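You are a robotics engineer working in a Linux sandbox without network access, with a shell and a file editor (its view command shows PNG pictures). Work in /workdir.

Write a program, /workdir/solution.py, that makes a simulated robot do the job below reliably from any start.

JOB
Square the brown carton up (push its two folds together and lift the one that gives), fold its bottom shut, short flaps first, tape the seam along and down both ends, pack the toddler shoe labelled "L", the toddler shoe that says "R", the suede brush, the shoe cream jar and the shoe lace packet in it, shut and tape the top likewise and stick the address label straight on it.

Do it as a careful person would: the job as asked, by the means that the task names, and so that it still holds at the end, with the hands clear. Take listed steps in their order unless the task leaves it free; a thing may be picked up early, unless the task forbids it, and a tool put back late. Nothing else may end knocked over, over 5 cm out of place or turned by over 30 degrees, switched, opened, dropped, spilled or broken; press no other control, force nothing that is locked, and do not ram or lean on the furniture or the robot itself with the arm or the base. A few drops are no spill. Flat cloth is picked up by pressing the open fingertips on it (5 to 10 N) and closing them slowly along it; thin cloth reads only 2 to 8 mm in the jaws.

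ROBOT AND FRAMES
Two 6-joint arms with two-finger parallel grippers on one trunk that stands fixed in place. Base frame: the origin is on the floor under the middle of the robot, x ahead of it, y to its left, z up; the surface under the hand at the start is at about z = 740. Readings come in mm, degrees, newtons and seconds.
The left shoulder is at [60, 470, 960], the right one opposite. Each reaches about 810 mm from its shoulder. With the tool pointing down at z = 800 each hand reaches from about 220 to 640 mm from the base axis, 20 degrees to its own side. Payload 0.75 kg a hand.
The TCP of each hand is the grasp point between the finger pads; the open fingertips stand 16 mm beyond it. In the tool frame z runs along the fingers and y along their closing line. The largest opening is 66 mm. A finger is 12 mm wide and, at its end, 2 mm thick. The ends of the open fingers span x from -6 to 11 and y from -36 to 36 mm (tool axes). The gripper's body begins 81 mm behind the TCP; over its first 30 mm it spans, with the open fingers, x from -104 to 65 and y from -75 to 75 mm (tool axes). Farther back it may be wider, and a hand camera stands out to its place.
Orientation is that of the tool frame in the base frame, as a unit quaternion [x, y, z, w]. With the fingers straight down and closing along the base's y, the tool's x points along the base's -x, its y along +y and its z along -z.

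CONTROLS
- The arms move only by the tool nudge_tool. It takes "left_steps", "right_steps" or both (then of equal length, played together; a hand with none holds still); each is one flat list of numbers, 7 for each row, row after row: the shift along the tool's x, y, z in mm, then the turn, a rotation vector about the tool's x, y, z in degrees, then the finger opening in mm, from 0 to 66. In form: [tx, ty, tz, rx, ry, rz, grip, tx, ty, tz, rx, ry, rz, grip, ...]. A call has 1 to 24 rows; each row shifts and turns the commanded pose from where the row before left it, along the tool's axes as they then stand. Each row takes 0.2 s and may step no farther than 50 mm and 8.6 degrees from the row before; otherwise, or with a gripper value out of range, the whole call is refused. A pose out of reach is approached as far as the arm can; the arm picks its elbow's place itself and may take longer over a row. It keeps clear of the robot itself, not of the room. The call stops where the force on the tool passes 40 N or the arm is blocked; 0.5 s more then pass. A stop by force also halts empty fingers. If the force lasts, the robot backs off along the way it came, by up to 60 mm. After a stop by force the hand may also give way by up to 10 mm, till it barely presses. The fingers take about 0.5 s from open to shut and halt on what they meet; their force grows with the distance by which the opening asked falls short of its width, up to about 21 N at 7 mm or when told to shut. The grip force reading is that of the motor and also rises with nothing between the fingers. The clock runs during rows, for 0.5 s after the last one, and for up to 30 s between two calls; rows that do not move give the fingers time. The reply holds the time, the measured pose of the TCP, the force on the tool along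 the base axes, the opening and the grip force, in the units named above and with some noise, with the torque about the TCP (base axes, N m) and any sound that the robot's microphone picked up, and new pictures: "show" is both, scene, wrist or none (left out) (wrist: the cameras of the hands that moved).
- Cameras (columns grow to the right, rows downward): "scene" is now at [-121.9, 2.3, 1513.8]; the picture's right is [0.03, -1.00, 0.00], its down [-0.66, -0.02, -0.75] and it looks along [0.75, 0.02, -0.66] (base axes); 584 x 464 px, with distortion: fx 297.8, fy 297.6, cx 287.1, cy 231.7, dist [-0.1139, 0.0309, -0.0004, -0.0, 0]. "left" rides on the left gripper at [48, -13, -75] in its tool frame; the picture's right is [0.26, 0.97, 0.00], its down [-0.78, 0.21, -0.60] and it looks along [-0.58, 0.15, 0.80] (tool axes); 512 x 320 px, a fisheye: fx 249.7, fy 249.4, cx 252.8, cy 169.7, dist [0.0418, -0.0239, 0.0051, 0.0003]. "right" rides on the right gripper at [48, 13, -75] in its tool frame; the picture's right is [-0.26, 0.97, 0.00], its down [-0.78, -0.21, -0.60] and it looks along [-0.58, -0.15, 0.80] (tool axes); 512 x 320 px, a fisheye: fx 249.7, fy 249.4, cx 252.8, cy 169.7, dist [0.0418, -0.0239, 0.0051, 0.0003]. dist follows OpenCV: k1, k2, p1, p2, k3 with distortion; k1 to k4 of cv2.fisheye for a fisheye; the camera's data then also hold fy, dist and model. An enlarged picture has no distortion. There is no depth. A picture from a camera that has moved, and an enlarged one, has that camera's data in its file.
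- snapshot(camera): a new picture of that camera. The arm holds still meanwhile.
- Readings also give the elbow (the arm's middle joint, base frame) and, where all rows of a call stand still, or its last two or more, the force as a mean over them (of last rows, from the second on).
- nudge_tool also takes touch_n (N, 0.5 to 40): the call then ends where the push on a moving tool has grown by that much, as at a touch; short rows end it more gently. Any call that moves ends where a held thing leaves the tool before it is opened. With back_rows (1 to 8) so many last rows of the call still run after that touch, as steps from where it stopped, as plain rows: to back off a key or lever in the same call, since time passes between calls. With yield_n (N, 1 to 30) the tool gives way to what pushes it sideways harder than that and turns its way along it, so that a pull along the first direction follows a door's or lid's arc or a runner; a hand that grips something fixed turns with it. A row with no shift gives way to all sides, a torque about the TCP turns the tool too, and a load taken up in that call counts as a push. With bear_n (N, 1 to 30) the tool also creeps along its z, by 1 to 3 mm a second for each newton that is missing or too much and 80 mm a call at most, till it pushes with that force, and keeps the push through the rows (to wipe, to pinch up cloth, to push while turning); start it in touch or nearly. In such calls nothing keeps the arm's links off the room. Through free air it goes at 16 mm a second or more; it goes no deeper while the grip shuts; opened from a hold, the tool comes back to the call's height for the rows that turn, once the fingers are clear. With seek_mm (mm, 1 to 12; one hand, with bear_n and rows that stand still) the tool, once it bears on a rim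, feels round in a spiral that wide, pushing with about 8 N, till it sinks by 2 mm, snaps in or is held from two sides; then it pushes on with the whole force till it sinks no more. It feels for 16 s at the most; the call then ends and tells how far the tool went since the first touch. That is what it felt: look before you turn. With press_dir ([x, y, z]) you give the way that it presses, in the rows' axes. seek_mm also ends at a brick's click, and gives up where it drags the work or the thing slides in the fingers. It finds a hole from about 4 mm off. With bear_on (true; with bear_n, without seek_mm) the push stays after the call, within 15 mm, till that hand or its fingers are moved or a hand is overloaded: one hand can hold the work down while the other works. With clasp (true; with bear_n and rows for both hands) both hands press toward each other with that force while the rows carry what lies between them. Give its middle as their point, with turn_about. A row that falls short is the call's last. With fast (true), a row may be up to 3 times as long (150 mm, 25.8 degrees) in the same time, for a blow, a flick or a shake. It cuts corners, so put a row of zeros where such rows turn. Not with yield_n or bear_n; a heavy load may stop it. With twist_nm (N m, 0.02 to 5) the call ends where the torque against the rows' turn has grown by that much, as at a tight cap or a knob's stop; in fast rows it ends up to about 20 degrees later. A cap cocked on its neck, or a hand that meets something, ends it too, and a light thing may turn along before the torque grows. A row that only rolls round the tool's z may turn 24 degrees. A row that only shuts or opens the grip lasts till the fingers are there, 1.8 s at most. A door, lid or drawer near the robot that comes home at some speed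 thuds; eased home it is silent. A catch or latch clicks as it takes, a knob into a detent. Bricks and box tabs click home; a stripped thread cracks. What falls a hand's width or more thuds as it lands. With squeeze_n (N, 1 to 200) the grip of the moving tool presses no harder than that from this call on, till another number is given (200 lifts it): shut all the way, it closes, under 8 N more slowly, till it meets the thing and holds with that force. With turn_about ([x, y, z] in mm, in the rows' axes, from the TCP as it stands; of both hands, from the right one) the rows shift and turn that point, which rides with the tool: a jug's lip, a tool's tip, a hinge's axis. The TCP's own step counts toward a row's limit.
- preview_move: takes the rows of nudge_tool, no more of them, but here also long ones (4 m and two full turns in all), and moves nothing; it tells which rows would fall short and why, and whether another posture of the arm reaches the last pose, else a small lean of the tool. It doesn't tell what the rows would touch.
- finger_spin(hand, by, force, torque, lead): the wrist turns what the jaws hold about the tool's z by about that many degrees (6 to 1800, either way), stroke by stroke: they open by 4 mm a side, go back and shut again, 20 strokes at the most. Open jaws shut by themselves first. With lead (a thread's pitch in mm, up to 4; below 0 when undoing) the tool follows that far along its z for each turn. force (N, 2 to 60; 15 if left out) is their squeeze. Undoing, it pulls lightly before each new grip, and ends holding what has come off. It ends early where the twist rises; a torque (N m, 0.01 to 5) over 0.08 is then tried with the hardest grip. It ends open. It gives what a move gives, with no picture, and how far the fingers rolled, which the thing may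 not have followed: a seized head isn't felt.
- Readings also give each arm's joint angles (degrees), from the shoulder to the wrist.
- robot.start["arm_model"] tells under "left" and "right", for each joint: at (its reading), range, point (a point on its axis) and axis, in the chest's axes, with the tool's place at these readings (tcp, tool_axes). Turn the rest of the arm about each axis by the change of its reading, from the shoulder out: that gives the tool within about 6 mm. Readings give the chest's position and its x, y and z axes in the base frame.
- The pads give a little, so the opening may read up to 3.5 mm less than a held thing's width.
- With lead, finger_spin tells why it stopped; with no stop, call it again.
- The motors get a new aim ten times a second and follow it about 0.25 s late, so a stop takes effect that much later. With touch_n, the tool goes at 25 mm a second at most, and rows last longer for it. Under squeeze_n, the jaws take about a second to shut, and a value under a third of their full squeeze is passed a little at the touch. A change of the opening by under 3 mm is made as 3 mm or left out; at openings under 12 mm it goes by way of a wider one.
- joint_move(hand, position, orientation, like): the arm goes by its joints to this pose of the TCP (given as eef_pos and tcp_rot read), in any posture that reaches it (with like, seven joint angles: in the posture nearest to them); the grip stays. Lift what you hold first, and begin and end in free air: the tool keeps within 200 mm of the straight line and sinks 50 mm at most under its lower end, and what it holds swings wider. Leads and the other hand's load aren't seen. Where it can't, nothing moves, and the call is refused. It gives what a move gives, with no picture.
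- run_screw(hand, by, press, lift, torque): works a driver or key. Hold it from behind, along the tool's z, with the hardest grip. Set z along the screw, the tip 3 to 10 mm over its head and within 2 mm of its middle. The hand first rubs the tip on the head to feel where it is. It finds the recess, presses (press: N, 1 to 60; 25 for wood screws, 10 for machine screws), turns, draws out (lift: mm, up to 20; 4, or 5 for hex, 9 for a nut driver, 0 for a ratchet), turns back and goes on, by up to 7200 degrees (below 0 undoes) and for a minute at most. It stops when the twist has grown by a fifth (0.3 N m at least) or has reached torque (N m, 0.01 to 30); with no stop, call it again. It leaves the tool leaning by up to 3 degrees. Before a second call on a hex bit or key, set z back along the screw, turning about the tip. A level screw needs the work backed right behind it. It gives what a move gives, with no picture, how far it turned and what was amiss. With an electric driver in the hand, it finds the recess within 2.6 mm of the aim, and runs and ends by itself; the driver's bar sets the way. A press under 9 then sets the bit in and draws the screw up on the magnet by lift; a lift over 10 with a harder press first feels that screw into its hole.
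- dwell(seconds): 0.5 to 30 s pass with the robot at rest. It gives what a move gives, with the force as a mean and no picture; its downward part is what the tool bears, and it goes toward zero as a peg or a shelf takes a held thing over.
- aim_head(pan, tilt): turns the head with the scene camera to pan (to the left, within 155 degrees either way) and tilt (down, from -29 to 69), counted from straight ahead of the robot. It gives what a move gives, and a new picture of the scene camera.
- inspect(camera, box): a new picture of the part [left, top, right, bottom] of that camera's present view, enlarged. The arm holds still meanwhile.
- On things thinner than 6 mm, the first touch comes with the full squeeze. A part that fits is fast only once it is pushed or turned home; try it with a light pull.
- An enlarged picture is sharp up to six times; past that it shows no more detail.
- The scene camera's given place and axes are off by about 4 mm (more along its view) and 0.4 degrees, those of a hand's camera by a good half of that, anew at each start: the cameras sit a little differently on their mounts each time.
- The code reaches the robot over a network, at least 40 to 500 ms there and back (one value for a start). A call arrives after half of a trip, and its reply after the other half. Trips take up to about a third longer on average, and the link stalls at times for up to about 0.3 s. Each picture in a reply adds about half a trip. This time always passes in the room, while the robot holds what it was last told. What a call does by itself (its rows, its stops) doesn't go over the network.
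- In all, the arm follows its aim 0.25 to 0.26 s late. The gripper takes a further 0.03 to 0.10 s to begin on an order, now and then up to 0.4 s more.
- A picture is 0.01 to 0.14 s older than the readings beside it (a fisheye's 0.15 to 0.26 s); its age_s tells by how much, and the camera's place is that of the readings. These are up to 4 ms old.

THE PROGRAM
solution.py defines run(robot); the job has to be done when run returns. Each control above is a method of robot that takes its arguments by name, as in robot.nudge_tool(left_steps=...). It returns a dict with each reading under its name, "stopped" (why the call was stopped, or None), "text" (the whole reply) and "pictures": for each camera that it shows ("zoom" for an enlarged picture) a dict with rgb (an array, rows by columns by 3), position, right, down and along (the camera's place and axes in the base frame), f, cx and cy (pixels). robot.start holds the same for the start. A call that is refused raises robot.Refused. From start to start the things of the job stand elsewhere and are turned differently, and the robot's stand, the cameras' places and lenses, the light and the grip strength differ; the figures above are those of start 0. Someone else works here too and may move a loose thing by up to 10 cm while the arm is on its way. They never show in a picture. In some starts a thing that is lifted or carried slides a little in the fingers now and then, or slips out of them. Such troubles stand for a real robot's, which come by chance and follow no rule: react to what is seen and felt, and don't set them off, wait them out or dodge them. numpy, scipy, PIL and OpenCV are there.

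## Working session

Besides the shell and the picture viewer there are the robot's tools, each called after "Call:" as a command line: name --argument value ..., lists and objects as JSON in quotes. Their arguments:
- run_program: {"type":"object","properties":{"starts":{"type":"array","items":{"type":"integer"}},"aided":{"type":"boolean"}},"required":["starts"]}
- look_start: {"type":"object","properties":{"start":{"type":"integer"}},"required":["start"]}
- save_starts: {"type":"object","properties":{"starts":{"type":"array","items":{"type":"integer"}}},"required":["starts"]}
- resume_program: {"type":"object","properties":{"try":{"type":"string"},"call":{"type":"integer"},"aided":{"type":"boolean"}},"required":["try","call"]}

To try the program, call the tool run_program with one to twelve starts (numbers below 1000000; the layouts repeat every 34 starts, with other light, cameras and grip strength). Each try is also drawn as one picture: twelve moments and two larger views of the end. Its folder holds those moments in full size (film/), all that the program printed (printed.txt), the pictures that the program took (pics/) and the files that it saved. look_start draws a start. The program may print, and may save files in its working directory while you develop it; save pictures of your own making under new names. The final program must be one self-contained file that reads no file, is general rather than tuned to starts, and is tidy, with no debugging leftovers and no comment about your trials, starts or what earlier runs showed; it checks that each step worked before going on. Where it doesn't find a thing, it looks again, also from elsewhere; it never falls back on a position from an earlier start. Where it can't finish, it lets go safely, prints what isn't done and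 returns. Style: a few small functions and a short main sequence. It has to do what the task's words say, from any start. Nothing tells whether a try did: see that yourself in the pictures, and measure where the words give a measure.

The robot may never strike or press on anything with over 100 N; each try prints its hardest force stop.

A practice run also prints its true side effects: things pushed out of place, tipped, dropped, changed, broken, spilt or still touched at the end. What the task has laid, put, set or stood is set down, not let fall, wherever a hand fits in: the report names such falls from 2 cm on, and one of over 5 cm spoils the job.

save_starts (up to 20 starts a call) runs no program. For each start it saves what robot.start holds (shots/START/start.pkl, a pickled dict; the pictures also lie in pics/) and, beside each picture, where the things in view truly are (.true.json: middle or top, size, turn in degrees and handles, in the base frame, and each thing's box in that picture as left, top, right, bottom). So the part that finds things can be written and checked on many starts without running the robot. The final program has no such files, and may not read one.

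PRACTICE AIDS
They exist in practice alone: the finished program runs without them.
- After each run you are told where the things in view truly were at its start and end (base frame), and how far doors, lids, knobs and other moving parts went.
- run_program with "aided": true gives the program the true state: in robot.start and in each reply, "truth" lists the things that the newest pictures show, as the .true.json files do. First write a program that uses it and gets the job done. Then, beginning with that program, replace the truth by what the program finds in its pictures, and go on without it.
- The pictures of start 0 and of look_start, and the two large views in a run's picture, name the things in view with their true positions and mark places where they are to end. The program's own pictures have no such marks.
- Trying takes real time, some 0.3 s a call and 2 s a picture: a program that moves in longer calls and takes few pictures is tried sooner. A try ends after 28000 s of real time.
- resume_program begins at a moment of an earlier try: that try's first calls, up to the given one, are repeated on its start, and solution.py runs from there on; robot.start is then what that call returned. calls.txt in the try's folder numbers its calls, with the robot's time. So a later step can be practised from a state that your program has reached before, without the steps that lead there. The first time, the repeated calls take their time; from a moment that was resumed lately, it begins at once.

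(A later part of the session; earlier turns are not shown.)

```bash
cd /workdir && cat dev/j1.py dev/j3.py dev/p1.py
```

```text
def point(tip, az, el, roll=0):
    r = turn(UP, az) @ turn((0, 1, 0), el - 90) @ DOWN @ turn(UP, roll)
    return pose(np.asarray(tip, float) - 16 * r[:, 2], r)

def flat_frame(x, y, yaw):
    return pose((x, y, TABLE), turn(UP, yaw))

def back(t, d):
    return t @ pose((0, 0, -d))

def square(g, F):
    stop = F @ point((-15, 122, -2), -90, 62, -90)
    def fold(a, gap=0):
        c, s = np.cos(np.radians(a)), np.sin(np.radians(a))
        return F @ point((-15, -116 - 170 * c - gap, max(172 * s - 4, 7)), 90 - 40 * s, 68 - 20 * s, 90 - 40 * s)
    arc = [fold(a) for a in range(4, 81, 4)]
    go(g, 'left', [shifted(stop, UP * 200), stop])
    go(g, 'right', [shifted(fold(0, 14), UP * 200), fold(0, 14)] + arc)
    out = at(F, (0, 8, 0)) - F[:3, 3]
    g.move(left=shifted(stop, out + UP * 25), right=shifted(fold(0, 16), UP * 20), grip=0); g.settle('left', 'right')
    g.move(left=shifted(stop, out), right=fold(0, 16), speed=30, rest=1); g.settle('right'); g.say('left')
    g.move(left=stop, right=fold(0, -2), speed=20, rest=1); g.say('left'); g.say('right'); g.tell('wall')
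    for k in range(4):
        g.move(right=arc[k+1], speed=40, rest=1); g.say('left'); g.say('right'); walls(g)
    g.move(right=arc[5:], speed=70, rest=1); g.say('left'); g.say('right'); g.tell('carton')
    top = lambda y, z: F @ point((0, y, z), -60, 62)
    g.move(left=[shifted(stop, 4 * out + UP * 40), shifted(stop, 9 * out + UP * 150), F @ point((0, 150, 240), -75, 62, -45), top(-20, 220)], grip=0); g.settle('left'); g.tell('carton')
    g.move(left=top(-20, 163), speed=30, rest=1); g.say('left'); g.tell('carton')
    g.move(left=top(22, 165), right=[fold(85), fold(88)], speed=40, rest=1); g.say('left'); g.tell('carton')
    return F @ pose((0, 0, 88.5), axes((-1, 0, 0), x=UP))

def flaps(g,tag=''):
    def one(t):
        n=t['name'][13:].replace(' flap','').replace('back','K').replace('front','F').replace('left','L').replace('right','R').replace(' bottom','b').replace(' top','t').replace(' wall','w')
        return f"{n}={t['now']:.0f}" if 'now' in t else f"{n}{[int(x) for x in t.get('centre',t.get('top'))]} y{t['yaw']:.0f} t{t.get('tilt')}"
    log('    ',tag,g.last['time_s'],' '.join(sorted(one(t) for t in g.truth('carton') if not (abs(t.get('now',9))<1 and 'top' in t['name']))))

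def true_lying(g, guess):
    t = [t for t in g.truth('carton') if t['name'] == 'brown carton']
    return flat_frame(*t[0]['centre'][:2], t[0]['yaw'] + 90) if t else guess

def true_standing(g, guess):
    g.call('aim_head', pan=0, tilt=52); flaps(g)
    t = g.truth('carton inside')
    if not t: return guess
    yaw = np.degrees(np.arctan2(guess[1, 0], guess[0, 0]))
    return pose((*t[0]['top'][:2], guess[2, 3]), turn(UP, yaw + (t[0]['yaw'] + 90 - yaw + 90) % 180 - 90))

def lying(F):
    return F @ pose((0, 0, 88.5), axes((-1, 0, 0), x=UP))

def fold_lying(g, F, hand):
    s, C = SIDE[hand], lying(F)
    def P(a):
        return pose(flap_tip(C, 90 * s, a, np.interp(a, [30, 105], [66, 56]), 0)[:3, 3], F[:3, :3]) @ point((0, 0, 0), -s * np.interp(a, [0, 105], [70, 42]), 24)
    arc = [P(a) for a in range(-15, 106, 10)]
    away = C[:3, 1] * 50 * s
    go(g, hand, [shifted(arc[0], away + UP * 30)] + arc)
    g.move(**{hand: arc[0]}, grip=0); g.settle(hand)
    g.move(**{hand: arc}, speed=40, rest=1, show='scene'); g.say(hand); flaps(g)
    g.settle(hand, tries=1); g.snap('scene'); g.say(hand); flaps(g)
    g.move(**{hand: [P(60), P(10), shifted(P(0), away * 2 + UP * 140)]}, rest=1, show='scene'); flaps(g)

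def press_top(F, hand, y, z):
    return F @ point((0, y, z), -60 * SIDE[hand], 62, -90)

def point(tip, az, el, roll=0):
    r = turn(UP, az) @ turn((0, 1, 0), el - 90) @ DOWN @ turn(UP, roll)
    return pose(np.asarray(tip, float) - 16 * r[:, 2], r)

def flat_frame(x, y, yaw):
    return pose((x, y, TABLE), turn(UP, yaw))

def standing(x, y, yaw, z=137):
    return pose((x, y, TABLE + z), turn(UP, yaw))

def lying(F):
    return F @ pose((0, 0, 88.5), axes((-1, 0, 0), x=UP))

def back(t, d):
    return t @ pose((0, 0, -d))

def raised(t, d):
    return shifted(t, UP * d)

def yaw_of(t):
    return np.degrees(np.arctan2(t[1, 0], t[0, 0]))

def flap_tip(wall, a, r, along=0, off=6):
    d, h = (120, 47) if wall % 180 else (85, 50.5)
    s, c = np.sin(np.radians(a)), np.cos(np.radians(a))
    return turn(UP, wall) @ vec(d - r * s + off * c, along, h + r * c + off * s)

def flaps(g, tag=''):
    def one(t):
        n=t['name'][13:].replace(' flap','').replace('back','K').replace('front','F').replace('left','L').replace('right','R').replace(' bottom','b').replace(' top','t').replace(' wall','w')
        return f"{n}={t['now']:.0f}" if 'now' in t else f"{n}{[int(x) for x in t.get('centre',t.get('top'))]} y{t['yaw']:.0f} t{t.get('tilt')}"
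    log('    ',g.calls,tag,g.last['time_s'],' '.join(sorted(one(t) for t in g.truth('carton') if not (abs(t.get('now',9))<1 and 'top' in t['name']))))

def true_lying(g, guess):
    t = [t for t in g.truth('carton') if t['name'] == 'brown carton']
    return flat_frame(*t[0]['centre'][:2], t[0]['yaw'] + 90) if t else guess

def true_standing(g, guess):
    g.call('aim_head', pan=0, tilt=52); flaps(g)
    t = g.truth('carton inside')
    if not t: return guess
    yaw = yaw_of(guess)
    W = pose((*t[0]['top'][:2], guess[2, 3]), turn(UP, yaw + (t[0]['yaw'] + 90 - yaw + 90) % 180 - 90))
    note(g, W)
    return W

PINCH = pose((86.75, -20, 95), turn((1, 0, 0), -25)) @ pose((0, 0, 16), axes(-UP, x=(0, 1, 0)))

def stand(g, C, W):
    A = standing(W[0, 3] + 15, W[1, 3] + 30, 15)
    def K(s):
        k = blend(C, A, s)
        low = min(at(k, (x, y, z))[2] for x in (-88.5, 88.5) for z in (-137, 0) for y in (-123, 123))
        return raised(k, TABLE + min(200 * s, 20) - low)
    way = [K(s) @ PINCH for s in np.linspace(0.1, 1, 10)] + [raised(blend(A, W, s), 20) @ PINCH for s in np.linspace(0.2, 1, 5)]
    T = C @ PINCH
    go(g, 'left', [shifted(back(T, 70), C[:3, 1] * 100 + UP * 110), back(T, 70), T] + way)
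    g.move(left=back(T, 65), grip=40, rest=1); g.settle('left')
    g.move(left=T, rest=1); g.settle('left')
    g.jaws('left', 0, rest=2); g.say('left')
    g.move(left=way, speed=100, rest=1); g.settle('left')
    g.move(left=raised(W, -4) @ PINCH, speed=40, rest=2)
    g.jaws('left', 30, rest=2)
    g.move(left=[back(g.L.aim, 80), shifted(back(g.L.aim, 80), vec(0, 150, 30))])

def sink_shorts(g, W):
    def P(wall, a):
        return W @ point(flap_tip(wall, a, np.interp(a, [60, 140], [62, 50]), 20 if wall == 270 else -20, 5), 0, 68)
    for wall in (270, 90):
        arc = [P(wall, a) for a in range(36, 129, 9)]
        if wall == 270: go(g, 'right', [shifted(back(arc[0], 45), -W[:3, 0] * 40)] + arc)
        g.move(right=[back(arc[0], 30), arc[0]], grip=0); g.settle('right')
        g.move(right=arc, speed=50, rest=12, show='scene'); flaps(g, wall)
        g.move(right=[back(P(wall, 100), 30), back(P(wall, 60), 60)], speed=80, rest=1, show='scene'); flaps(g, 'free')
    g.move(right=shifted(back(g.R.aim, 30), -W[:3, 0] * 90))

def wedge(W, s, h, lean=0, t=-15):
    return W @ pose((t, s, 47 + h), turn((1, 0, 0), -lean)) @ point((0, 0, 0), 180, 75)

def right_fold(W, a, press=14):
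    return W @ point(flap_tip(180, a, 86.4, 82, 2) + UP * (8 - press), 25, np.interp(a, [15, 55, 95], [10, 24, 40])) @ pose((0, 0, 20))

def left_fold(W, a, press=14):
    return W @ point(flap_tip(0, a, 86.4, 45, 2) + UP * (8 - press), 190, np.interp(a, [15, 90], [10, 22]), 180) @ pose((0, 0, 20))

def fold_right_long(g, W):
    E = lambda a, p=14: right_fold(W, a, p)
    way = [wedge(W, 90, 150, 30), wedge(W, 10, 60, 14), wedge(W, 0, 15)]
    go(g, 'right', [raised(back(E(0), 90), 50), E(0, -15)] + [E(a) for a in range(0, 96, 10)])
    go(g, 'left', way + [wedge(W, 0, -35)])
    g.move(left=way, grip=66); g.settle('left')
    g.move(left=wedge(W, 0, -34), speed=30, rest=1, show='scene'); flaps(g, 'wedge')
    g.move(right=E(0, -15), grip=0); g.settle('right')
    g.move(right=[E(a) for a in (0, 5, 10, 15, 22, 30, 38, 45)], speed=35, rest=1, show='scene'); flaps(g, 45)
    g.jaws('left', 20, rest=2)
    g.move(left=way[::-1] + [shifted(way[0], W[:3, 0] * 200)])
    g.move(right=[E(a) for a in range(55, 96, 10)], speed=45, rest=5, show='scene'); flaps(g, 90)
    g.move(right=[E(70, -10), E(50, -30)], rest=2)

def fold_left_long(g, W):
    R = lambda a, dz=0: W @ point(flap_tip(180, a, 58, 45, 5) + UP * dz, 25, 45)
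    E = lambda a, p=14: left_fold(W, a, p)
    go(g, 'left', [raised(back(E(0), 90), 50), E(0, -15)] + [E(a) for a in range(0, 91, 10)])
    g.move(right=[raised(g.R.aim, 25), R(40, 45)]); g.settle('right')
    g.move(left=E(0, -15), right=R(40, 15), grip=0); g.settle('right', 'left'); g.say('right'); g.say('left')
    g.move(right=[R(a) for a in range(40, 91, 10)] + [R(90, -10)], speed=45, rest=1)
    g.move(left=[E(a) for a in (0, 5, 10, 15, 22, 30, 38, 45, 60, 75, 90)], speed=35, rest=1, show='scene'); g.say('left'); flaps(g)
    g.move(right=back(raised(g.R.aim, 40), 60), rest=1)

def on_gun(rho):
    return point((-45 + 12 * np.cos(np.radians(rho)), -15, -1 - 12 * np.sin(np.radians(rho))), 0, rho, 180)

def gun_at(W, s, h, phi, t=0):
    c, n = np.cos(np.radians(phi)), np.sin(np.radians(phi))
    x, y = vec(0, -n, -c), vec(0, -c, n)
    return W @ pose((t, s, 54 + h), np.c_[x, y, np.cross(x, y)]) @ pose((-142, 51.5, 1))

def gunrel(g):
    for t in g.truth('tape gun'):
        I = inv(g.R.tcp @ inv(g.mem['hold']))
        c, h = at(I, t['centre']), at(I, t['handles'][0])
        return c, c + 1.5 * (c - h + (-94, -17, 0))

def gun_way(G, W, H, yaw):
    nose = vec(148, -52, -29)
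    def tilted(a):
        k = pose(r=turn(UP, yaw * min(a / 16, 1))) @ G
        slide = k[:3, 0] * 230 * (np.cos(np.radians(a)) - 1)
        k = k @ pose(r=turn((0, 1, 0), a))
        return shifted(k, at(G, nose) + slide - at(k, nose)) @ H
    up = [tilted(a) for a in np.linspace(0, 56, 15)]
    end = gun_at(W, -185, 10, 12) @ H
    mid = blend(up[-1], end, 0.5)
    return up, [raised(up[-1], 25), raised(mid, 35), end]

def take_gun(g, G, W, rho=55):
    H = g.mem['hold'] = on_gun(rho)
    for yaw in (0, -10, -20, -30, -40):
        up, way = gun_way(G, W, H, yaw)
        r = room(-1, up + densely(way)); log('   yaw', yaw, r, path_postures(-1, up + densely(way))[0][1][::3].round().astype(int).tolist() if r > -99 else '')
        if r > 11: break
    T = up[0]
    go(g, 'right', [raised(back(T, 40), 60), T] + up + densely(way))
    g.move(right=raised(back(T, 40), 10), grip=45); g.settle('right')
    g.move(right=T, speed=60, rest=1); g.settle('right')
    g.jaws('right', 0, rest=2)
    g.move(right=up, speed=80, spin=25, rest=1, show='scene'); log('   gun', g.R.width, gunrel(g))
    g.R.burden = vec(*at(inv(H), (25, 0, -4)), 4)
    g.move(right=way, speed=100, spin=30, rest=1, show='scene'); log('   gun', g.R.width, gunrel(g))
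    nose = gunrel(g)[1] if abs(gunrel(g)[1][2]) < 60 else vec(0, 0, 0)
    g.mem['hold'] = on_gun(rho + nose[2] / 3.3)

def taper(g, W):
    T = lambda s, h, phi, t=0, skew=0: W @ pose((t, s, 54 + h), turn((0, 1, 0), skew)) @ gun_at(pose(), 0, -54, phi) @ g.mem['hold']
    def step(*keys, speed=30, rest=1):
        n = len(g.trace)
        g.move(right=[T(*k) for k in keys], speed=speed, spin=20, rest=rest, show='scene' if g.mem.get('show') else 'none')
        p = at(inv(W) @ g.R.tcp @ inv(g.mem['hold']), (142, -51.5, -1)) - (0, 0, 54)
        log('  #', g.calls, keys[-1], 'roller', p, 'dq', g.R.joints - g.R.q, 'w', g.R.width, 'q3', g.R.joints[2], gunrel(g)[1] if g.mem.get('show') else '', [t['r'].get('heard') for t in g.trace[n:]])
    return step

def tape(g, W):
    step = taper(g, W)
    look = lambda s, h=0: g.zoom(at(W, (0, s, 54 + h)), 90)
    step((-165, -50, 8), speed=80); g.settle('right')
    step((-98, -50, 8), rest=2)
    step((-98, -25, 8))
    step((-98, -2, 8))
    step((-98, 8, 10), (-85, -2, 14))
    step((-50, -2, 15))
    step((-15, -2, 16)); look(-70)
    L = lambda h: W @ point((55, -10, 54 + h), 185, 30, 180)
    g.move(left=[raised(g.L.aim, 35), L(25)]); g.move(left=L(-14), speed=40, rest=1)
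    step((30, -2, 18))
    step((75, -2, 20))
    step((110, -2, 20))
    step((128, 0, 30))
    step((148, 6, 45)); look(100)
    g.mark('corner')
    step((148, -10, 76))
    step((118, -14, 76))
    step((116, -28, 73))
    step((114, -42, 70)); look(120, -20)
    step((114, -50, 68)); look(120, -20)
    step((160, -50, 60))
    step((200, -45, 45))
    step((180, 30, 10), (60, 70, 10), speed=80); look(120, -20); flaps(g)
```

```bash
cd /workdir && cat dev/p2.py dev/m.py; sed -n 1,206p dev/base.py | grep -n "def \|^[A-Z_]* *=" 
```

```text
def put_gun(g, G, W, yaw):
    H = g.mem['hold']
    up, way = gun_way(G, W, H, yaw)
    g.move(right=[raised(way[-1], 70), way[1], way[0]], speed=120, spin=35); g.settle('right')
    g.move(right=up[-1], speed=50)
    g.R.burden = np.zeros(4)
    g.move(right=up[::-1], speed=80, spin=25, rest=1, show='scene'); g.tell('gun')
    g.jaws('right', 45, rest=2)
    g.move(right=[raised(back(up[0], 40), 10), raised(back(up[0], 40), 100)], show='scene'); g.tell('gun')

def flip(g, W, goal, squeeze=12, low=28):
    def K(psi):
        k = blend(W, pose((*goal[:2, 3], W[2, 3]), goal[:3, :3]), np.interp(psi, [20, 140], [0, 1]))
        return raised(k @ pose((0, 0, -low)), np.interp(psi, [0, 12, 40, 140, 168, 180], [0, 45, 72, 72, 30, 2 * low - 83 + 18]))
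    def hand(side, psi, gap):
        if side < 0:
            return K(psi) @ point((-88.5 - gap, 0, 12), 0, 28)
        return K(psi) @ pose(r=turn((1, 0, 0), psi)) @ point((88.5 + gap, 0, 0), 180, np.interp(psi, [0, 90, 180], [17, 0, -13]), 180)
    both = lambda f: {h: f(s) for h, s in SIDE.items()}
    arc = [0, 4, 8, 12] + list(range(20, 165, 10)) + [168, 174, 180]
    for h, s in SIDE.items():
        go(g, h, [raised(hand(s, 0, 50), 130), hand(s, 0, 25)] + [hand(s, a, 0) for a in arc])
    g.move(**both(lambda s: hand(s, 0, 20)), grip={'left': 66, 'right': 0}, rest=1); g.settle(*SIDE)
    g.move(**both(lambda s: hand(s, 0, -squeeze)), speed=25, rest=1, show='scene'); g.say('left'); g.say('right'); flaps(g)
    for part in (arc[1:12], arc[12:]):
        g.move(**both(lambda s: [hand(s, a, -squeeze) for a in part]), speed=70, spin=30, show='scene'); g.say('left'); g.say('right'); flaps(g)
    g.move(**both(lambda s: raised(hand(s, 180, -squeeze), -20)), speed=30, rest=1, show='scene'); g.say('left'); g.say('right'); flaps(g)
    g.move(**both(lambda s: raised(hand(s, 180, 25), -16)), speed=30)
    g.move(**both(lambda s: raised(hand(s, 180, 60), 160)), show='scene'); flaps(g)

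def true_upright(g, guess):
    W = true_standing(g, guess)
    t = g.truth('carton inside')
    if not t:
        t = [t for t in g.truth('carton') if t['name'] == 'brown carton'][0]
        yaw = yaw_of(guess); yaw += (t['yaw'] + 90 - yaw + 90) % 180 - 90
        W = standing(*t['centre'][:2], yaw) @ pose((86.7, 0, 0))
    return standing(*W[:2, 3], yaw_of(W), 54)

GOODS = dict(shoe=(130, 56, 44), brush=(95, 34, 28), jar=(52, 52, 38), packet=(75, 40, 22))

def grasp(kind, lean):
    tip = dict(shoe=(-22, 0, 16), brush=(-14, 0, 8)).get(kind, (0, 0, 7))
    return point(tip, 0, 90 - lean)

def pack(g, W, kind, I, t, s, tilt, lean):
    _, w, h = GOODS[kind]
    turns = range(0, 360, 20) if kind == 'jar' else (0, 180)
    def score(c):
        T = I @ pose(r=turn(UP, c[0])) @ grasp(kind, c[1])
        return min(room(1, densely([T, raised(T, 70)])), 18) - abs(c[1] - lean) * 0.4
    c = max(((a, l) for a in turns for l in range(lean - 15, lean + 21, 5)), key=score); log(kind, c, score(c))
    T = I @ pose(r=turn(UP, c[0])) @ grasp(kind, c[1])
    lift = w / 2 * abs(np.sin(np.radians(tilt))) + 45 * abs(np.sin(np.radians(c[1] - lean)))
    P = W @ pose((t, s, -47 + lift), turn((0, 1, 0), tilt) @ turn(UP, -90)) @ grasp(kind, lean)
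    E = W @ pose((t / 3, s / 3, 165), turn((0, 1, 0), tilt / 3) @ turn(UP, -90)) @ grasp(kind, lean + 10)
    down = [E, raised(P, 95), P]
    go(g, 'left', densely([raised(T, 70), T]))
    g.move(left=raised(T, 55), grip=66, rest=1); g.settle('left'); g.snap('left')
    g.move(left=T, speed=80, rest=1); g.settle('left')
    g.jaws('left', 0, rest=2); g.say('left', kind)
    g.move(left=raised(T, 70), rest=1, show='wrist'); g.tell(kind)
    wide = g.L.width + 12
    S = pose(shoulder(1))
    go(g, 'left', [S @ pose(r=turn(UP, 35)) @ inv(S) @ d for d in densely(down)])
    go(g, 'left', densely(down))
    g.move(left=raised(P, 95), speed=100, rest=1); g.settle('left'); g.say('left'); g.snap('left')
    g.move(left=raised(P, 20), speed=100, rest=1); g.settle('left')
    g.move(left=P, speed=40, rest=1, show='scene'); g.say('left'); g.tell(kind)
    g.jaws('left', min(wide, 66), rest=2)
    g.move(left=down[1::-1], speed=120, show='scene'); g.tell(kind); flaps(g)
    go(g, 'left', [S @ pose(r=turn(UP, 35)) @ inv(S) @ E])

def true_item(g, word, k=0):
    t = g.truth(word)[k]
    return pose((*t['centre'][:2], TABLE), turn(UP, t['yaw']))

def rake(g, kind, I, pull=110):
    l, w, h = GOODS[kind]
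    d = I[:3, 3] - shoulder(1); az = np.degrees(np.arctan2(d[1], d[0])); u = turn(UP, az)[:, 0]
    depth = l / 2 * abs(u @ I[:3, 0]) + w / 2 * abs(u @ I[:3, 1])
    tip = I[:3, 3] + u * (depth + 22) + UP * 8
    for el in range(80, 30, -3):
        T = point(tip, az, el)
        if room(1, [T, raised(T, 60)]) > 8: break
    T = point(tip + u * h / np.tan(np.radians(el)) * 0.6, az, el - 4)
    log('rake el', el)
    go(g, 'left', [raised(T, 80), T])
    g.move(left=raised(T, 40), grip=50); g.settle('left')
    g.move(left=T, speed=50, rest=1); g.say('left')
    U = point(tip - u * pull, az, min(el + 22, 82))
    g.move(left=U, speed=70, rest=1, show='scene'); g.say('left'); g.tell(kind)
    g.move(left=[shifted(U, u * 8 + UP * 10), raised(U, 130)], show='scene'); g.tell(kind)

def push_shorts(g, W):
    def P(side, a):
        tip = flap_tip(90 * side % 360, a, 62, 0 if side > 0 else 20, 5)
        return W @ (point(tip, -95, 50, 180) if side > 0 else point(tip, 0, np.interp(a, [0, 60], [58, 68])))
    both = lambda f: {h: f(s) for h, s in SIDE.items()}
    arc = list(range(-16, 65, 10))
    for h, s in SIDE.items():
        go(g, h, [raised(P(s, -20), 60)] + [P(s, a) for a in arc])
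    g.move(**both(lambda s: P(s, -20)), grip=0, rest=1); g.settle(*SIDE)
    g.move(**both(lambda s: [P(s, a) for a in arc]), speed=40, rest=3, show='scene'); flaps(g, 'a'); g.say('left'); g.say('right')
    g.move(left=[back(P(1, 40), 50), shifted(back(P(1, 40), 70), W[:3, 0] * 150)], speed=120, show='scene'); flaps(g, 'free')
    def Q(wall, a):
        return W @ point(flap_tip(wall, a, np.interp(a, [60, 140], [62, 50]), 20 if wall == 270 else -20, 5), 0, 68)
    for wall in (270, 90):
        arc = [Q(wall, a) for a in range(64 if wall == 270 else 19, 125, 10)] + [Q(wall, 124)]
        if wall == 90:
            g.move(right=[back(arc[0], 45), arc[0]], grip=0); g.settle('right')
        g.move(right=arc, speed=50, rest=12, show='scene'); flaps(g, wall); g.say('right')
        g.move(right=[back(Q(wall, 100), 30), back(Q(wall, 60), 70)], speed=80, rest=1, show='scene'); flaps(g, 'free')
    g.move(right=shifted(back(g.R.aim, 30), -W[:3, 0] * 90))

def on_label(az=45, el=8, roll=90):
    return point((-37, -17, 0), az, el, roll)

def take_label(g, A, W):
    H = on_label(roll=g.mem.get('roll', 90))
    T = A @ H
    go(g, 'right', [raised(back(T, 60), 90), back(T, 50), T, raised(back(T, 30), 60)])
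    g.move(right=back(T, 50), grip=26, rest=1); g.settle('right'); g.snap('right')
    g.move(right=T, speed=50, rest=1); g.settle('right'); g.snap('right'); g.say('right')
    g.jaws('right', 0, rest=2, show='both'); g.say('right'); g.tell('label')
    g.move(right=shifted(T, -A[:3, 0] * 25 + UP * 6), speed=25, rest=1, show='both'); g.say('right'); g.tell('label')
    g.move(right=shifted(T, -A[:3, 0] * 50 + UP * 60), speed=50, rest=1, show='both'); g.say('right'); g.tell('label'); log(g.truth('address'))
    g.zoom(at(g.R.tcp @ inv(H), (0, 0, 0)), 90)
    return H
def lab(g, W, tag=''):
    for t in g.truth('address'): log('   label', tag, at(inv(W), t['centre']), t['yaw'] + 180 - yaw_of(W), t['tilt'], t['foot_top_z'], g.reply.get('heard'))
def main(g):
    W = standing(373, 10, 61.5, 52)
    B = W @ pose((-44, 0, 54), turn(UP, -90))
    def P(h, dx, pitch):
        return B @ pose((-37 + dx, -17, h), turn((0, 1, 0), pitch)) @ point((0, 0, 0), 45, 0, 90)
    look = lambda: g.zoom(at(B, (0, 0, 10)), 75)
    g.head(0, 52)
    g.move(right=P(62, 8, 10), rest=1, show='scene'); g.settle('right'); lab(g, W); look()
    g.move(right=P(44, 8, 10), speed=30, rest=1, show='scene'); lab(g, W)
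    g.move(right=P(25, 3, 12), speed=30, rest=1, show='scene'); lab(g, W); look()
    g.move(right=P(8, 0, 14), speed=30, rest=1, show='scene'); lab(g, W); g.say('right'); look()
    L = lambda x, h: B @ point((x, 0, h), -35, 55, 0)
    go(g, 'left', [L(25, 90), L(25, 0), L(-45, 0)])
    g.move(left=L(25, 15), grip=0); g.settle('left')
    g.move(left=L(25, -7), speed=30, rest=2, show='scene'); lab(g, W); g.say('left'); look()
    g.mark('pinned')
    g.jaws('right', 14, rest=2, show='scene'); lab(g, W); look()
    g.move(right=back(P(12, 0, 14), 45), speed=30, rest=1, show='scene'); lab(g, W); g.say('right'); look()
    g.move(right=raised(back(P(12, 0, 14), 100), 60))
    g.move(left=[L(50, -6), L(-50, -6)], speed=40, rest=1, show='scene'); lab(g, W); g.say('left')
    g.move(left=[L(-50, 40), L(-50, 120)], rest=1, show='scene'); lab(g, W); look()
3:SIDE = {'left': 1, 'right': -1}
6:def log(*a):
11:HOME = vec(10, 0, 105, 0, 75, 0)
14:def torques(side, f, point, force):
20:    def __init__(self, hand, reply):
32:    def read(self, r):
37:    def true(self, q):
41:    def tcp(self):
44:    def solve(self, t, near=None):
50:    def lead(self, t):
67:    def __init__(self, robot, state=None):
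80:    def mark(self, name):
87:    def call(self, name, **kw):
98:    def dump(self):
101:    def say(self, hand, tag=''):
108:    def truth(self, word):
111:    def tell(self, *words):
112:        def one(t):
119:    def move(self, speed=150.0, spin=40.0, grip=None, rest=0, **kw):
158:    def settle(self, *hands, tries=2, tol=1.5):
168:    def swing(self, hand, t, near=None):
176:    def jaws(self, hand, width, rest=1, **kw):
179:    def snap(self, cam):
182:    def head(self, pan, tilt):
187:    def zoom(self, point, half, cam='scene', view=None):
197:DOWN = axes(-UP, x=(-1, 0, 0))
200:def run(robot):
```

```bash
cd /workdir && cat tools/c1.py tools/c2.py tools/lay.py; python3 tools/lay.py | head -40; ls runs | tail -14; du -sh runs; df -h . | tail -1
```

```text
exec(open('/workdir/tools/u.py').read())
def rebuild(d):
    """rig with calibration inputs from a survey run"""
    S=shots(d); rig=object.__new__(Rig); r=trace(d)[0]['r']
    rig.arms={h:Arm(h,r) for h in SIDE}; rig.left,rig.right=rig.arms.values(); rig.blocks={}
    tr=trace(d); out=[]
    for t,c,f in S:
        v=load(f)
        if c in SIDE:
            r=tr[t['n']-2]['r']; hide_fingers(v,SIDE[c],66); out.append((rig.arms[c],np.delete(r[c+'_joint angles'],2),v))
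        else: out.append((None,None,v))
    return rig,out
def is_cal(line): return len(line.split('off')[0].split('[')[0].split())==2
if __name__=='__main__':
  if len(sys.argv)>1: FACING=float(sys.argv[1])
  res={}
  for d in rdirs(66):
    rig,S=rebuild(d); lines=[l for l in open(d+'/log.txt') if ' off ' in l]
    T=pickle.load(open(d+'/truth.pkl','rb')); t=[t for t in T if t['name']=='brown carton inside'][0]; Ft=spot(*t['top'][:2],t['yaw']+90)@move_by(45)
    sc,M=best_rectangle(S[0][2],S[0][2].colour(*CARD),12,270,405,np.arange(100,760,5.),np.arange(-400,520,5.),range(-24,33,3))
    cal=[S[1]]+[s for s,l in zip(S[4:],lines) if is_cal(l)]
    t0=time.time(); F=calibrate(rig,M@move_by(y=85),cal); x,fit,E=rig.debug; e=abs(fit)
    print(d[-7:],len(cal),'err',F[:2,3]-Ft[:2,3],'%.1f'%(yaw_of(F)-yaw_of(Ft)),'res %.2f %.2f n%d'%(np.median(e),np.percentile(e,90),len(e)),'L',x[:6],x[6:12],'R',x[15:21],x[21:27],'S',x[30:36],'%.0fs'%(time.time()-t0))
    rest=[s for s in S if not any(s is c for c in cal)]
    for arm,j,v in rest: v.pose=arm.error(j)@v.pose@arm.mount if arm else v.pose@rig.head_mount
    res[d]=dict(F=F,views=[(a and a.hand,v.pose) for a,j,v in S],tags=['over','carton','left','right']+['cal' if is_cal(l) else ' '.join(l.split('[')[0].split()[1:-1]) for l in lines])
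    if d.endswith('27'):
        I=[]
        for (a,j,v),(px,n,ok) in zip(cal,E):
            im=v.rgb.copy(); im[v.hidden>0]//=2
            for u,o in zip(v.project(at(F,flat_edges()[0])),ok): cv2.circle(im,tuple(u.astype(int)),2,(0,255,0) if o else (255,0,0),-1)
            I.append(im[:320,:512] if a else cv2.resize(im,(404,320)))
        save(tile(I[:6],3,.7))
  pickle.dump(res,open('/workdir/v/cal66.pkl','wb'))
exec(open('/workdir/tools/c1.py').read().split("if __name__")[0])
from collections import defaultdict
R=pickle.load(open('/workdir/v/cal66.pkl','rb')); K=defaultdict(list)
P,O,OL=flat_edges(); FACING=9
for d,r in R.items():
    rig,S=rebuild(d); row=[]
    for (a,j,v),(h,T),tag in zip(S,r['views'],r['tags']):
        if tag not in('cal','carton'): continue
        v.pose=T; F=r['F']; px,n,ok=match_flat(v,F,4); e=-((v.project(at(F,P))-px)*n).sum(1)
        mm=((v.project(at(F,P+O))-v.project(at(F,P)))*n).sum(1)
        ray=at(inv(F),T[:3,3])-P; fc=(ray*O).sum(1)/ray[:,2]
        for i in np.where(ok)[0]:
            cls='slot' if OL[i]==0 else 'short' if OL[i]==2 else 'long' if O[i,0] else 'yl' if O[i,1]>0 else 'yr'
            K[h is None,cls,int(np.digitize(fc[i],(-.5,0,.25,.6)))].append(e[i]/mm[i])
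        mv=0
        if h:
            tr=trace(d); t=[t for t,c,f in shots(d)][[x[2] for x in S].index(v)]; r0=tr[t['n']-2]['r']; raw=pose(r0[h+'_eef_pos'],Rotation.from_quat(r0[h+'_tcp_rot']).as_matrix())
            rel=inv(raw)@View(dict(t['pics'][h],rgb=v.rgb)).pose; ref=K.setdefault((d,h,'x'),[rel])[0]; mv=gap(rel,ref)
        row.append('%.2f/%.1f'%(np.percentile(abs(e[ok]),70),mv))
    print(d[-7:],*row)
for k in []:
    if len(K[k])>15: print(k,len(K[k]),np.percentile(K[k],(15,50,85)))
import sys; sys.path.insert(0,'/workdir/tools')
from t import *
def things(s):
    out={}
    for c in ('scene','left','right'):
        for t in json.load(open(f'/workdir/shots/{s}/pics/000_{c}.true.json'))['things']:
            n=t['name']
            if n=='toddler shoe' and n in out and out[n]['centre']!=t['centre']: n='toddler shoe2'
            out.setdefault(n,t)
    return out
if __name__=='__main__':
  for s in range(34):
    T=things(s); f=lambda n:'(%3d,%4d,%4d)'%(*T[n]['centre'][:2],T[n]['yaw']) if n in T else '      --       '
    print('%2d'%s,*[f(n) for n in ('brown carton','red tape gun','address label','toddler shoe','toddler shoe2','suede brush','shoe cream jar','shoe lace packet')], T.get('brown carton',{}).get('size'))
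 0       --              --              --        (495, 393,  10) (397, 305,  -2) (623, 498, 156) (760, 372,  80) (566, 298, -78) None
 1 (491,  50, -90)       --        (561,-500, -90) (421, 335,   0) (442, 242,-177) (556, 344,   0) (688, 317,-165) (557, 415,  34) [240.0, 101.0, 4.0]
 2 (345,  90, -76)       --        (431,-477, -77) (372, 405, -15) (340, 291, -21) (561, 193, 132) (507, 426, 123) (598, 303,  82) [240.0, 101.0, 4.0]
 3 (425,  62, -85)       --        (584,-511,-126) (529, 390, -32) (398, 285,  -4) (543, 228, 167) (646, 190,  45) (730, 298, -54) [240.0, 101.0, 4.0]
 4 (379,  73, -84)       --        (438,-505, -74) (437, 442,  31) (357, 272,  12) (537, 288, -42) (568, 185, 160) (672, 327, 176) [240.0, 101.0, 4.0]
 5       --        (455,-198,   5) (511,-350, -90) (371, 485,   0) (508, 403,  88) (619, 366,-153) (494, 570,  88) (649, 442,-176) None
 6 (395,  34,-105)       --        (557,-560,-104) (336, 232,  -6) (511, 263,   8) (564,  72,  70) (409, 382,-106) (690, 264, 150) [240.0, 101.0, 4.0]
 7 (441, 200, -90) (455,-198,   5) (511,-350, -90) (371, 485,   0) (330, 391, -23) (506, 379,-109) (595, 498,-172) (680, 501,-179) [240.0, 101.0, 4.0]
 8 (491, 150, -90) (505,-248,   5) (561,-400, -90) (421, 435,   0) (421, 345,   0) (459, 537,-103) (709, 463,  49) (643, 372, 168) [240.0, 101.0, 4.0]
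 9       --        (505,-248,   5) (561,-400, -90) (421, 435,   0) (421, 345,   0) (604, 336,  19) (395, 525, -80) (614, 521, -98) None
10 (441,   0, -90)       --        (511,-550, -90) (371, 285,   0) (371, 195,   0) (623, 100,  63) (675, 202, -39) (554, 365, -57) [240.0, 101.0, 4.0]
11 (491, 150, -90)       --        (561,-400, -90) (421, 435,   0) (628, 525,  92) (641, 346, -95) (717, 429,-109) (546, 458, 126) [240.0, 101.0, 4.0]
12 (441, 100, -90) (455,-298,   5) (511,-450, -90) (371, 385,   0) (669, 396, -71) (504, 267, -34) (558, 453, -73) (606, 263, -88) [240.0, 101.0, 4.0]
13 (441, 150, -90)       --        (511,-400, -90) (371, 435,   0) (371, 345,   0) (600, 522, -69) (493, 466, 170) (631, 392,  68) [240.0, 101.0, 4.0]
14       --        (455,-298,   5) (511,-450, -90) (371, 385,   0) (524, 276,  19) (663, 342, -45) (418, 470,-177) (545, 447,-123) None
15 (421,  76, -75)       --        (551,-480, -88) (454, 350,  -2) (429, 449,  -6) (308, 328,-126) (618, 338, -11) (612, 243,-119) [240.0, 101.0, 4.0]
16 (389,  16, -92)       --        (558,-518,-120) (383, 346, -19) (383, 211, 157) (559, 191,-104) (645, 308,-124) (527, 397,  84) [240.0, 101.0, 4.0]
17 (487, 167, -83) (587,-212,  -2) (565,-377, -82) (471, 487, -13) (789, 499,-165) (712, 225,-114) (647, 489,  27) (510, 348,  -4) [240.0, 101.0, 4.0]
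18       --              --        (444,-560, -98) (316, 316,  21) (344, 214,  -2) (655, 150, 149) (483, 209,-144) (584, 358,  87) None
19       --              --        (414,-578, -99) (366, 306,  -3) (350, 192, -10) (627, 211, -73) (625, 339,  15) (547, 274, -93) None
20 (476, 123, -86)       --        (386,-451, -82) (401, 458,   1) (411, 307, -12) (598, 312,  35) (542, 537, -61) (706, 307, 142) [240.0, 101.0, 4.0]
21 (334,  26, -93)       --        (435,-533,-111) (320, 361, -11) (432, 228, -20) (583, 221,  65) (586, 415,  91) (494, 435, -28) [240.0, 101.0, 4.0]
22 (406,  71, -89)       --        (602,-538, -60) (349, 369,  -9) (366, 276,   0) (504, 261,-102) (492, 434, 140) (605, 307, 111) [240.0, 101.0, 4.0]
23 (441, 100, -90) (455,-298,   5) (511,-450, -90) (371, 385,   0) (371, 295,   0) (659, 282,-126) (436, 478, -21) (559, 353, 167) [240.0, 101.0, 4.0]
24       --              --        (567,-492, -66) (394, 437,   9) (393, 271,  -8) (624, 122,  85) (644, 299,  54) (512, 348, -65) None
25 (422,  32, -79)       --        (427,-526, -96) (366, 342,   8) (395, 237,-166) (477, 441,  47) (713, 240, 134) (612, 304,  35) [240.0, 101.0, 4.0]
26 (372, 187, -74)       --        (547,-385, -77) (338, 497,  13) (432, 395,  12) (608, 415,-145) (506, 504,  15) (624, 562, -92) [240.0, 101.0, 4.0]
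27 (290, 147, -79) (418,-230,  12) (556,-433, -81) (334, 442,   8) (390, 352,  10) (433, 541, -50) (569, 262,  17) (618, 419, 128) [240.0, 101.0, 4.0]
28       --        (474,-173,  -8) (524,-363,-122) (440, 502, -11) (339, 399,   8) (439, 605, 167) (321, 572, -20) (555, 435,  75) None
29       --        (456,-154,  -1) (394,-378,-116) (348, 482, -11) (586, 264,  94) (485, 428, 140) (406, 583, 140) (600, 451, 154) None
30 (441, 100, -90)       --        (511,-450, -90) (371, 385,   0) (319, 288, -24) (505, 342,  87) (602, 464,-139) (679, 367, 139) [240.0, 101.0, 4.0]
31 (349, 162, -75)       --        (613,-485, -57) (356, 356,   7) (528, 272,   4) (695, 306,  32) (345, 466,-153) (527, 447,  57) [240.0, 101.0, 4.0]
32 (412, 116, -66)       --        (496,-479, -86) (350, 399,  28) (371, 295,   0) (608, 399, -96) (527, 351, -49) (486, 472,  38) [240.0, 101.0, 4.0]
33       --        (455,-298,   5) (511,-450, -90) (371, 385,   0) (371, 295,   0) (554, 350, -65) (624, 152, 173) (670, 313, 178) None
064_start12
065_start12
066_start10
066_start12
066_start17
066_start19
066_start21
066_start27
066_start28
066_start29
066_start31
066_start32
066_start6
066_start8
570M	runs
/dev/vda        252G  2.1G   80G   3% /
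```

View /workdir/start0/pics/000_scene.png

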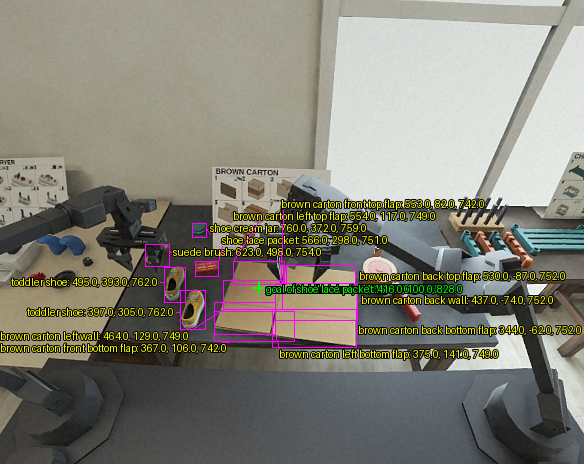

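```bash
cd /workdir && head -40 runs/028_start12/log.txt | cut -c1-220; echo; head -30 runs/027_start12/log.txt | cut -c1-220; echo; sed -n 1,14p dev/j2.py; grep -n "def main" -A22 runs/033_start12/solution.py | cut -c1-200; cat runs/033_start12/log.txt | cut -c1-200
```

```text
   room left [32, -24] from [ 18.  -9. 105.   0.  85.  18.] to [ 22.  11. 101.  30.  60.   8.] end [ 22.  35. 110.  50.  35. -19.]
   room right [31, -12] from [55. 30. 60.  0. 92. 54.] to [27. 13. 95. 22. 64. 19.] end [ 49.  20. 101.   4.  17.  45.]
#9  l [426 238 754] off [-0.3  0.4  2.3] [-0.2  0.   0.3] F [-7  5  8] w 0.0 q [ 22  33 112  49  32 -20]
#10  l [429 232 754] off [2.9 2.7 2.2] [-0.1 -0.   0.3] F [-10  10  10] w 0.0 q [ 23  34 111  48  32 -18]
#10  r [ 431 -193  763] off [ 4.5 -3.3  1.3] [-0.5 -0.7 -0.3] F [-8 -9  5] w 0.0 q [ 28  35 103  36  37   2]
    bw=178 lw=2
#11  l [430 232 755] off [4.  2.1 2.4] [-0.1 -0.2  0.3] F [-6  8  7] w 0.0 q [ 23  34 111  48  32 -18]
#11  r [ 425 -194  769] off [-0.4 -3.1 -5.8] [-0.7  0.6 -0.1] F [ 8  0 -5] w 0.0 q [ 27  33 106  41  34  -4]
     [('left ', [442, 138, 750], 2.0), ('back ', [438, -67, 756], 178.0)]
#12  l [430 231 755] off [4.2 1.9 2.4] [-0.1 -0.2  0.3] F [-5  9  7] w 0.0 q [ 23  34 111  48  31 -18]
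#12  r [ 425 -194  780] off [ 0.4 -5.1 -5.9] [-1.   0.6  0.3] F [ 8 -1 -5] w 0.0 q [ 27  31 107  42  34  -5]
     [('left ', [442, 138, 752], 2.0), ('back ', [439, -67, 764], 178.0)]
#13  l [430 231 755] off [4.4 1.8 2.4] [-0.1 -0.2  0.3] F [-5  7  7] w 0.0 q [ 23  34 111  48  31 -18]
#13  r [ 426 -194  790] off [ 1.2 -7.2 -7.3] [-0.9  0.3 -0. ] F [ 7 -2 -4] w 0.0 q [ 27  29 109  44  32  -8]
     [('left ', [442, 138, 754], 2.0), ('back ', [440, -66, 771], 178.0)]
#14  l [431 232 754] off [4.9 2.1 2.4] [-0.1 -0.2  0.3] F [-5  8  8] w 0.0 q [ 23  34 111  48  31 -18]
#14  r [ 426 -193  802] off [ 2.3 -9.6 -7.3] [-1.   0.4 -0.3] F [ 8 -3 -4] w 0.0 q [ 27  27 110  46  32  -8]
     [('left ', [443, 138, 756], 2.0), ('back ', [441, -66, 778], 178.0)]
#15  l [433 234 754] off [6.5 4.  1.9] [-0.3  0.2  1.4] F [-6 13  8] w 0.0 q [ 22  34 111  48  32 -18]
#15  r [428 -62 926] off [ 8.4 -8.5  8.2] [ 0.3 -0.8 -1.3] F [ -9 -21  13] w 0.0 q [ 46  19 101   6  18  44]
    btf=0 bw=101 c [446, 100, 742] y-90 t0 c inside [402, 100, 829] y-90 tNone fbf=0 ftf=0 kbf=0 lbf=0 ltf=0 lw=79
    btf=0 bw=99 c [446, 101, 742] y-90 t0 c inside [401, 101, 828] y-90 tNone fbf=0 ftf=0 kbf=0 lbf=0 ltf=0 lw=81
#19  l [439  85 932] off [ 1.6 -1.3 14.6] [-0.9 -0.8  0. ] F [-3  5 19] w 0.0 q [ 44  21  91  10  38 -22]
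    btf=0 bw=100 c [448, 103, 742] y-91 t0 c inside [403, 104, 828] y-91 tNone fbf=0 ftf=0 kbf=0 lbf=0 ltf=0 lw=80
#20  l [438 124 935] off [ 1.  -4.8 15.8] [-1.7 -1.5 -0.2] F [ 4 -6 12] w 0.0 q [ 40  16  99  14  35 -30]
    btf=0 bw=89 c [448, 103, 742] y-91 t0 c inside [403, 104, 828] y-91 tNone fbf=1 ftf=0 kbf=0 lbf=0 ltf=0 lw=91
== mark held call 20 t 37.0
   room right [25, -20] from [ 44.  16. 107.  15.  16.  33.] to [ 53.  36. 137.   3. -70.  15.] end [ 65.  45. 101.  47. -46. -15.]
#25  r [342 -54 814] off [-0.9 -0.1 -7.9] [-1.1  0.5  0.1] F [-2 -1 -4] w 0.0 q [ 58  39 126  12 -60  11]
#26  r [395  10 813] off [-6.7 -0.7 -9.8] [-1.1  1.   0.2] F [ -9 -10   4] w 0.0 q [ 64  45 102  50 -45 -16]
    btf=0 bw=89 c [465, 115, 744] y-84 t2 c inside [418, 110, 829] y-84 tNone fbf=2 ftf=0 kbf=0 lbf=0 ltf=0 lw=91
    btf=0 bw=90 c [466, 115, 744] y-84 t3 c inside [417, 110, 829] y-84 tNone fbf=3 ftf=0 kbf=0 lbf=0 ltf=0 lw=90
    btf=0 bw=103 c [456, 123, 742] y-85 t0 c inside [411, 119, 828] y-85 tNone fbf=1 ftf=0 kbf=-6 lbf=0 ltf=0 lw=77
== mark end call 30 t 53.5

   room left [32, 19] from [ 18.  -9. 105.   0.  85.  18.] to [ 22.  13.  96.  25.  64. 102.] end [ 22.  35. 106.  39.  37.  81.]
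   room right [30, 12] from [55. 30. 60.  0. 92. 54.] to [ 30.  13.  95.  17.  64. -67.] end [ 44.  22.  98.  29.  22. -39.]
#9  l [445 234 758] off [3.6 0.8 0.7] [ 0.1 -0.4  0.3] F [-8  7  6] w 50.4 q [ 23  34 107  37  33  82]
#9  r [ 420 -196  758] off [ 3.7 -4.1 -0.7] [-0.5 -0.2 -0.6] F [-7 -8  2] w 0.0 q [ 30  35 104  29  36 -81]
    bw=178 lw=2
    bw=178 lw=2
#11 STOP stopped in row 13 (right hand): the arm was blocked (hand on something outside); the comma r [ 475 -161  898] off [  43.5 -106.5  -17.6] [-2.6  1.2 -6.4] F [-2 -2 -2] w 0.0 q [ 30  19 106  40  24 -55]
#11  l [454 247 759] off [12.7 13.8  1.3] [ 0.3 -0.4  2.4] F [-3  2  3] w 49.4 q [ 22  34 107  37  32  83]
#11  r [ 475 -161  898] off [0. 0. 0.] [0. 0. 0.] F [-2 -2 -2] w 0.0 q [ 30  19 106  40  24 -55]
    btf=0 bw=178 c [466, 119, 784] y-82 t21 c inside [418, 143, 865] y-82 tNone fbf=0 ftf=0 kbf=0 lbf=0 ltf=0 lw=2
    btf=0 bw=178 c [457, 114, 742] y-82 t0 c inside [413, 108, 829] y-82 tNone fbf=0 kbf=0 lbf=0 ltf=0 lw=2
#16  l [441  92 915] off [ 4.1  5.9 -2. ] [ 0.3 -0.   0.8] F [ 0 -2  4] w 0.0 q [ 43  22  92   9  37 -22]
    bw=178 c [457, 114, 742] y-82 t0 c inside [413, 108, 829] y-82 tNone fbf=0 ftf=-0 kbf=0 lbf=0 ltf=0 lw=2
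#17  l [446 140 915] off [ 8.6 11.4 -4.5] [0.9 0.2 1.5] F [ 8 -5 -2] w 0.0 q [ 38  18  99  12  36 -29]
    btf=0 bw=178 c [457, 114, 742] y-82 t0 c inside [413, 108, 829] y-82 tNone fbf=0 ftf=-0 kbf=0 lbf=0 ltf=0 lw=2
== mark held call 17 t 39.0
   room right [14, -22] from [ 39.  18. 103.  40.  23. -51.] to [ 54.  45. 135.   6. -90.   0.] end [ 66.  53.  99.  40. -68. -18.]
#22  r [340 -54 821] off [-2.5  0.  -7.7] [-0.7  0.5 -0.1] F [ 2  2 -5] w 0.0 q [ 60  47 124  15 -80  -3]
#23  r [343 -33 828] off [-57.6 -43.1  -0.1] [ 0.   0.1 15.3] F [ 0 -6  4] w 0.0 q [ 63  47 120  22 -76  -5] the right forearm leant on something, up to 10 N
    btf=0 bw=178 c [457, 114, 742] y-82 t0 c inside [413, 108, 829] y-82 tNone fbf=0 ftf=-0 kbf=0 lbf=0 ltf=0 lw=2
    btf=0 bw=178 c [457, 114, 742] y-82 t0 c inside [413, 108, 829] y-82 tNone fbf=0 ftf=-0 kbf=0 lbf=0 ltf=0 lw=2
    btf=0 bw=178 c [457, 114, 742] y-82 t0 c inside [413, 108, 829] y-82 tNone fbf=0 ftf=-0 kbf=0 lbf=0 ltf=0 lw=2
== mark end call 27 t 52.7

def flap_tip(C, wall, a, r, along=0, off=6):
    """wall: azimuth of the wall's outward normal in C"""
    d, h = (120, 47) if wall % 180 else (85, 50.5)
    s, c = np.sin(np.radians(a)), np.cos(np.radians(a))
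    return C @ pose(r=turn(UP, wall)) @ pose((d - r * s + off * c, along, h + r * c + off * s))

def lock(g, C, F):
    def P(a):
        return pose(flap_tip(C, 270, a, np.interp(a, [30, 95], [66, 56]), 5)[:3, 3], F[:3, :3]) @ point((0, 0, 0), np.interp(a, [0, 95], [70, 50]), 24)
    arc = [P(a) for a in range(-15, 96, 11)]
    away = C[:3, 1] * -50
    g.move(right=shifted(g.R.aim, away), left=shifted(g.L.aim, -UP * 7 - C[:3, 1] * 4), rest=1); g.say('left'); go(g, 'right', [shifted(arc[0], away + UP * 30)] + arc)
    g.move(right=arc[0]); g.settle('right'); g.say('right')
    g.move(right=arc, speed=40, rest=2, show='both'); g.say('right'); g.tell('carton')
521:def main(g):
522-    F = true_lying(g, flat_frame(447, 102, -1)); C = lying(F); note(g, C)
523-    g.move(right=shifted(g.R.aim, C[:3, 1] * -50), left=shifted(g.L.aim, -UP * 7 - C[:3, 1] * 4), rest=1); g.say('left')
524-    fold_lying(g, F, 'right')
525-    g.mark('right')
526-    F = true_lying(g, F); C = lying(F); note(g, C)
527-    go(g, 'right', [press_top(F, 'right', -150, 260), press_top(F, 'right', -70, 220)])
528-    g.move(right=press_top(F, 'right', -70, 200)); g.settle('right')
529-    g.move(right=press_top(F, 'right', -66, 156), speed=40, rest=1); g.say('right')
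530-    g.move(left=[shifted(g.L.aim, UP * 60), shifted(g.L.aim, UP * 80 + C[:3, 1] * 160 + C[:3, 2] * 80)], show='scene'); flaps(g)
531-    fold_lying(g, F, 'left')
532-    g.move(right=[shifted(g.R.aim, UP * 60), shifted(g.R.aim, UP * 100 - C[:3, 1] * 160)], show='scene', rest=1); flaps(g)
533-    g.zoom(F[:3, 3] + UP * 80, 180)
534-    g.mark('left')
535-
536-STATE = b'\x80\x04\x95\x92\n\x00\x00\x00\x00\x00\x00}\x94(\x8c\x03arm\x94}\x94(\x8c\x04left\x94}\x94(\x8c\x04hand\x94h\x03\x8c\x04side\x94K\x01\x8c\x04zero\x94\x8c\x16numpy._core.multiarray\x94\x8
#21  l [438 119 934] off [ 1.2 -5.7 22.2] [-2.4 -2.   0.1] F [-8  3 22] w 0.0 q [ 40  16  99  14  34 -29]
   room right [29, -44] from [ 45.  17. 106.  12.  17.  37.] to [ 44.  21. 135. -33. -45.  14.] end [ 62.  40. 101.  39. -32. -26.]
#27  r [387  32 824] off [-11.    1.8 -10.8] [-1.   0.6  1.3] F [-8 -8  4] w 0.0 q [ 62  41 101  40 -30 -26]
      51.3 Fb=1 Kb=0 Kw=91 Lb=0 Lw=89 Rb=90 Rw=89 [449, 103, 742] y-91 t0
#29  r [394  30 827] off [-3.1  0.5 -7.5] [-0.8  0.6 -0.2] F [-9 -9  1] w 0.0 q [ 62  41 100  42 -30 -28]
      52.6 Fb=1 Kb=-2 Kw=90 Lb=0 Lw=90 Rb=95 Rw=90 [451, 103, 742] y-90 t0
      56.2 Kb=-1 Kw=90 Lb=0 Lw=90 Rb=50 Rw=90 [451, 103, 742] y-90 t0
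== mark right call 30 t 56.2
   room right [30, 0] from [ 38.  -3. 137. -59. -31.  43.] to [  45.   24.   69.    8.   60. -108.] end [  51.   39.   51.    5.   62. -101.]
#35  r [450  29 930] off [ 2.5 -1.2 20.3] [ 1.7 -1.2 -0.1] F [ 0 -3 20] w 0.0 q [  50   40   59    8   52 -103]
      67.9 Fb=1 Kb=-1 Kw=88 Lb=0 Lw=92 Rb=50 Rw=92 [452, 103, 742] y-90 t0
   room left [28, -4] from [ 24. -15. 124.  19.  47. -45.] to [ -3.  15. 150. -80. -62.  17.] end [ 40.  26. 138.  -3. -50.   1.]
#42  l [396 180 826] off [-5.8  2.9 -9.2] [ 0.9  1.5 -0.4] F [-10  10   2] w 0.0 q [ 42  26 140  -4 -53   2]
      81.5 Fb=1 Kb=0 Kw=90 Lb=87 Rb=50 Rw=90 [459, 104, 742] y-91 t0
#44  l [400 179 828] off [-2.2  2.2 -7.2] [0.9 1.1 0.3] F [-8  9  1] w 0.0 q [ 42  26 139  -3 -52   2]
      82.9 Fb=1 Kb=0 Kw=91 Lb=90 Rb=50 Rw=89 [460, 105, 742] y-92 t0
      86.4 Fb=1 Kb=-1 Kw=91 Lb=48 Rb=50 Rw=89 [460, 105, 742] y-92 t0
      89.3 Kb=-2 Kw=94 Lb=48 Rb=50 Rw=86 [459, 105, 742] y-92 t1
== mark left call 48 t 91.0
== mark end call 48 t 91.0
```

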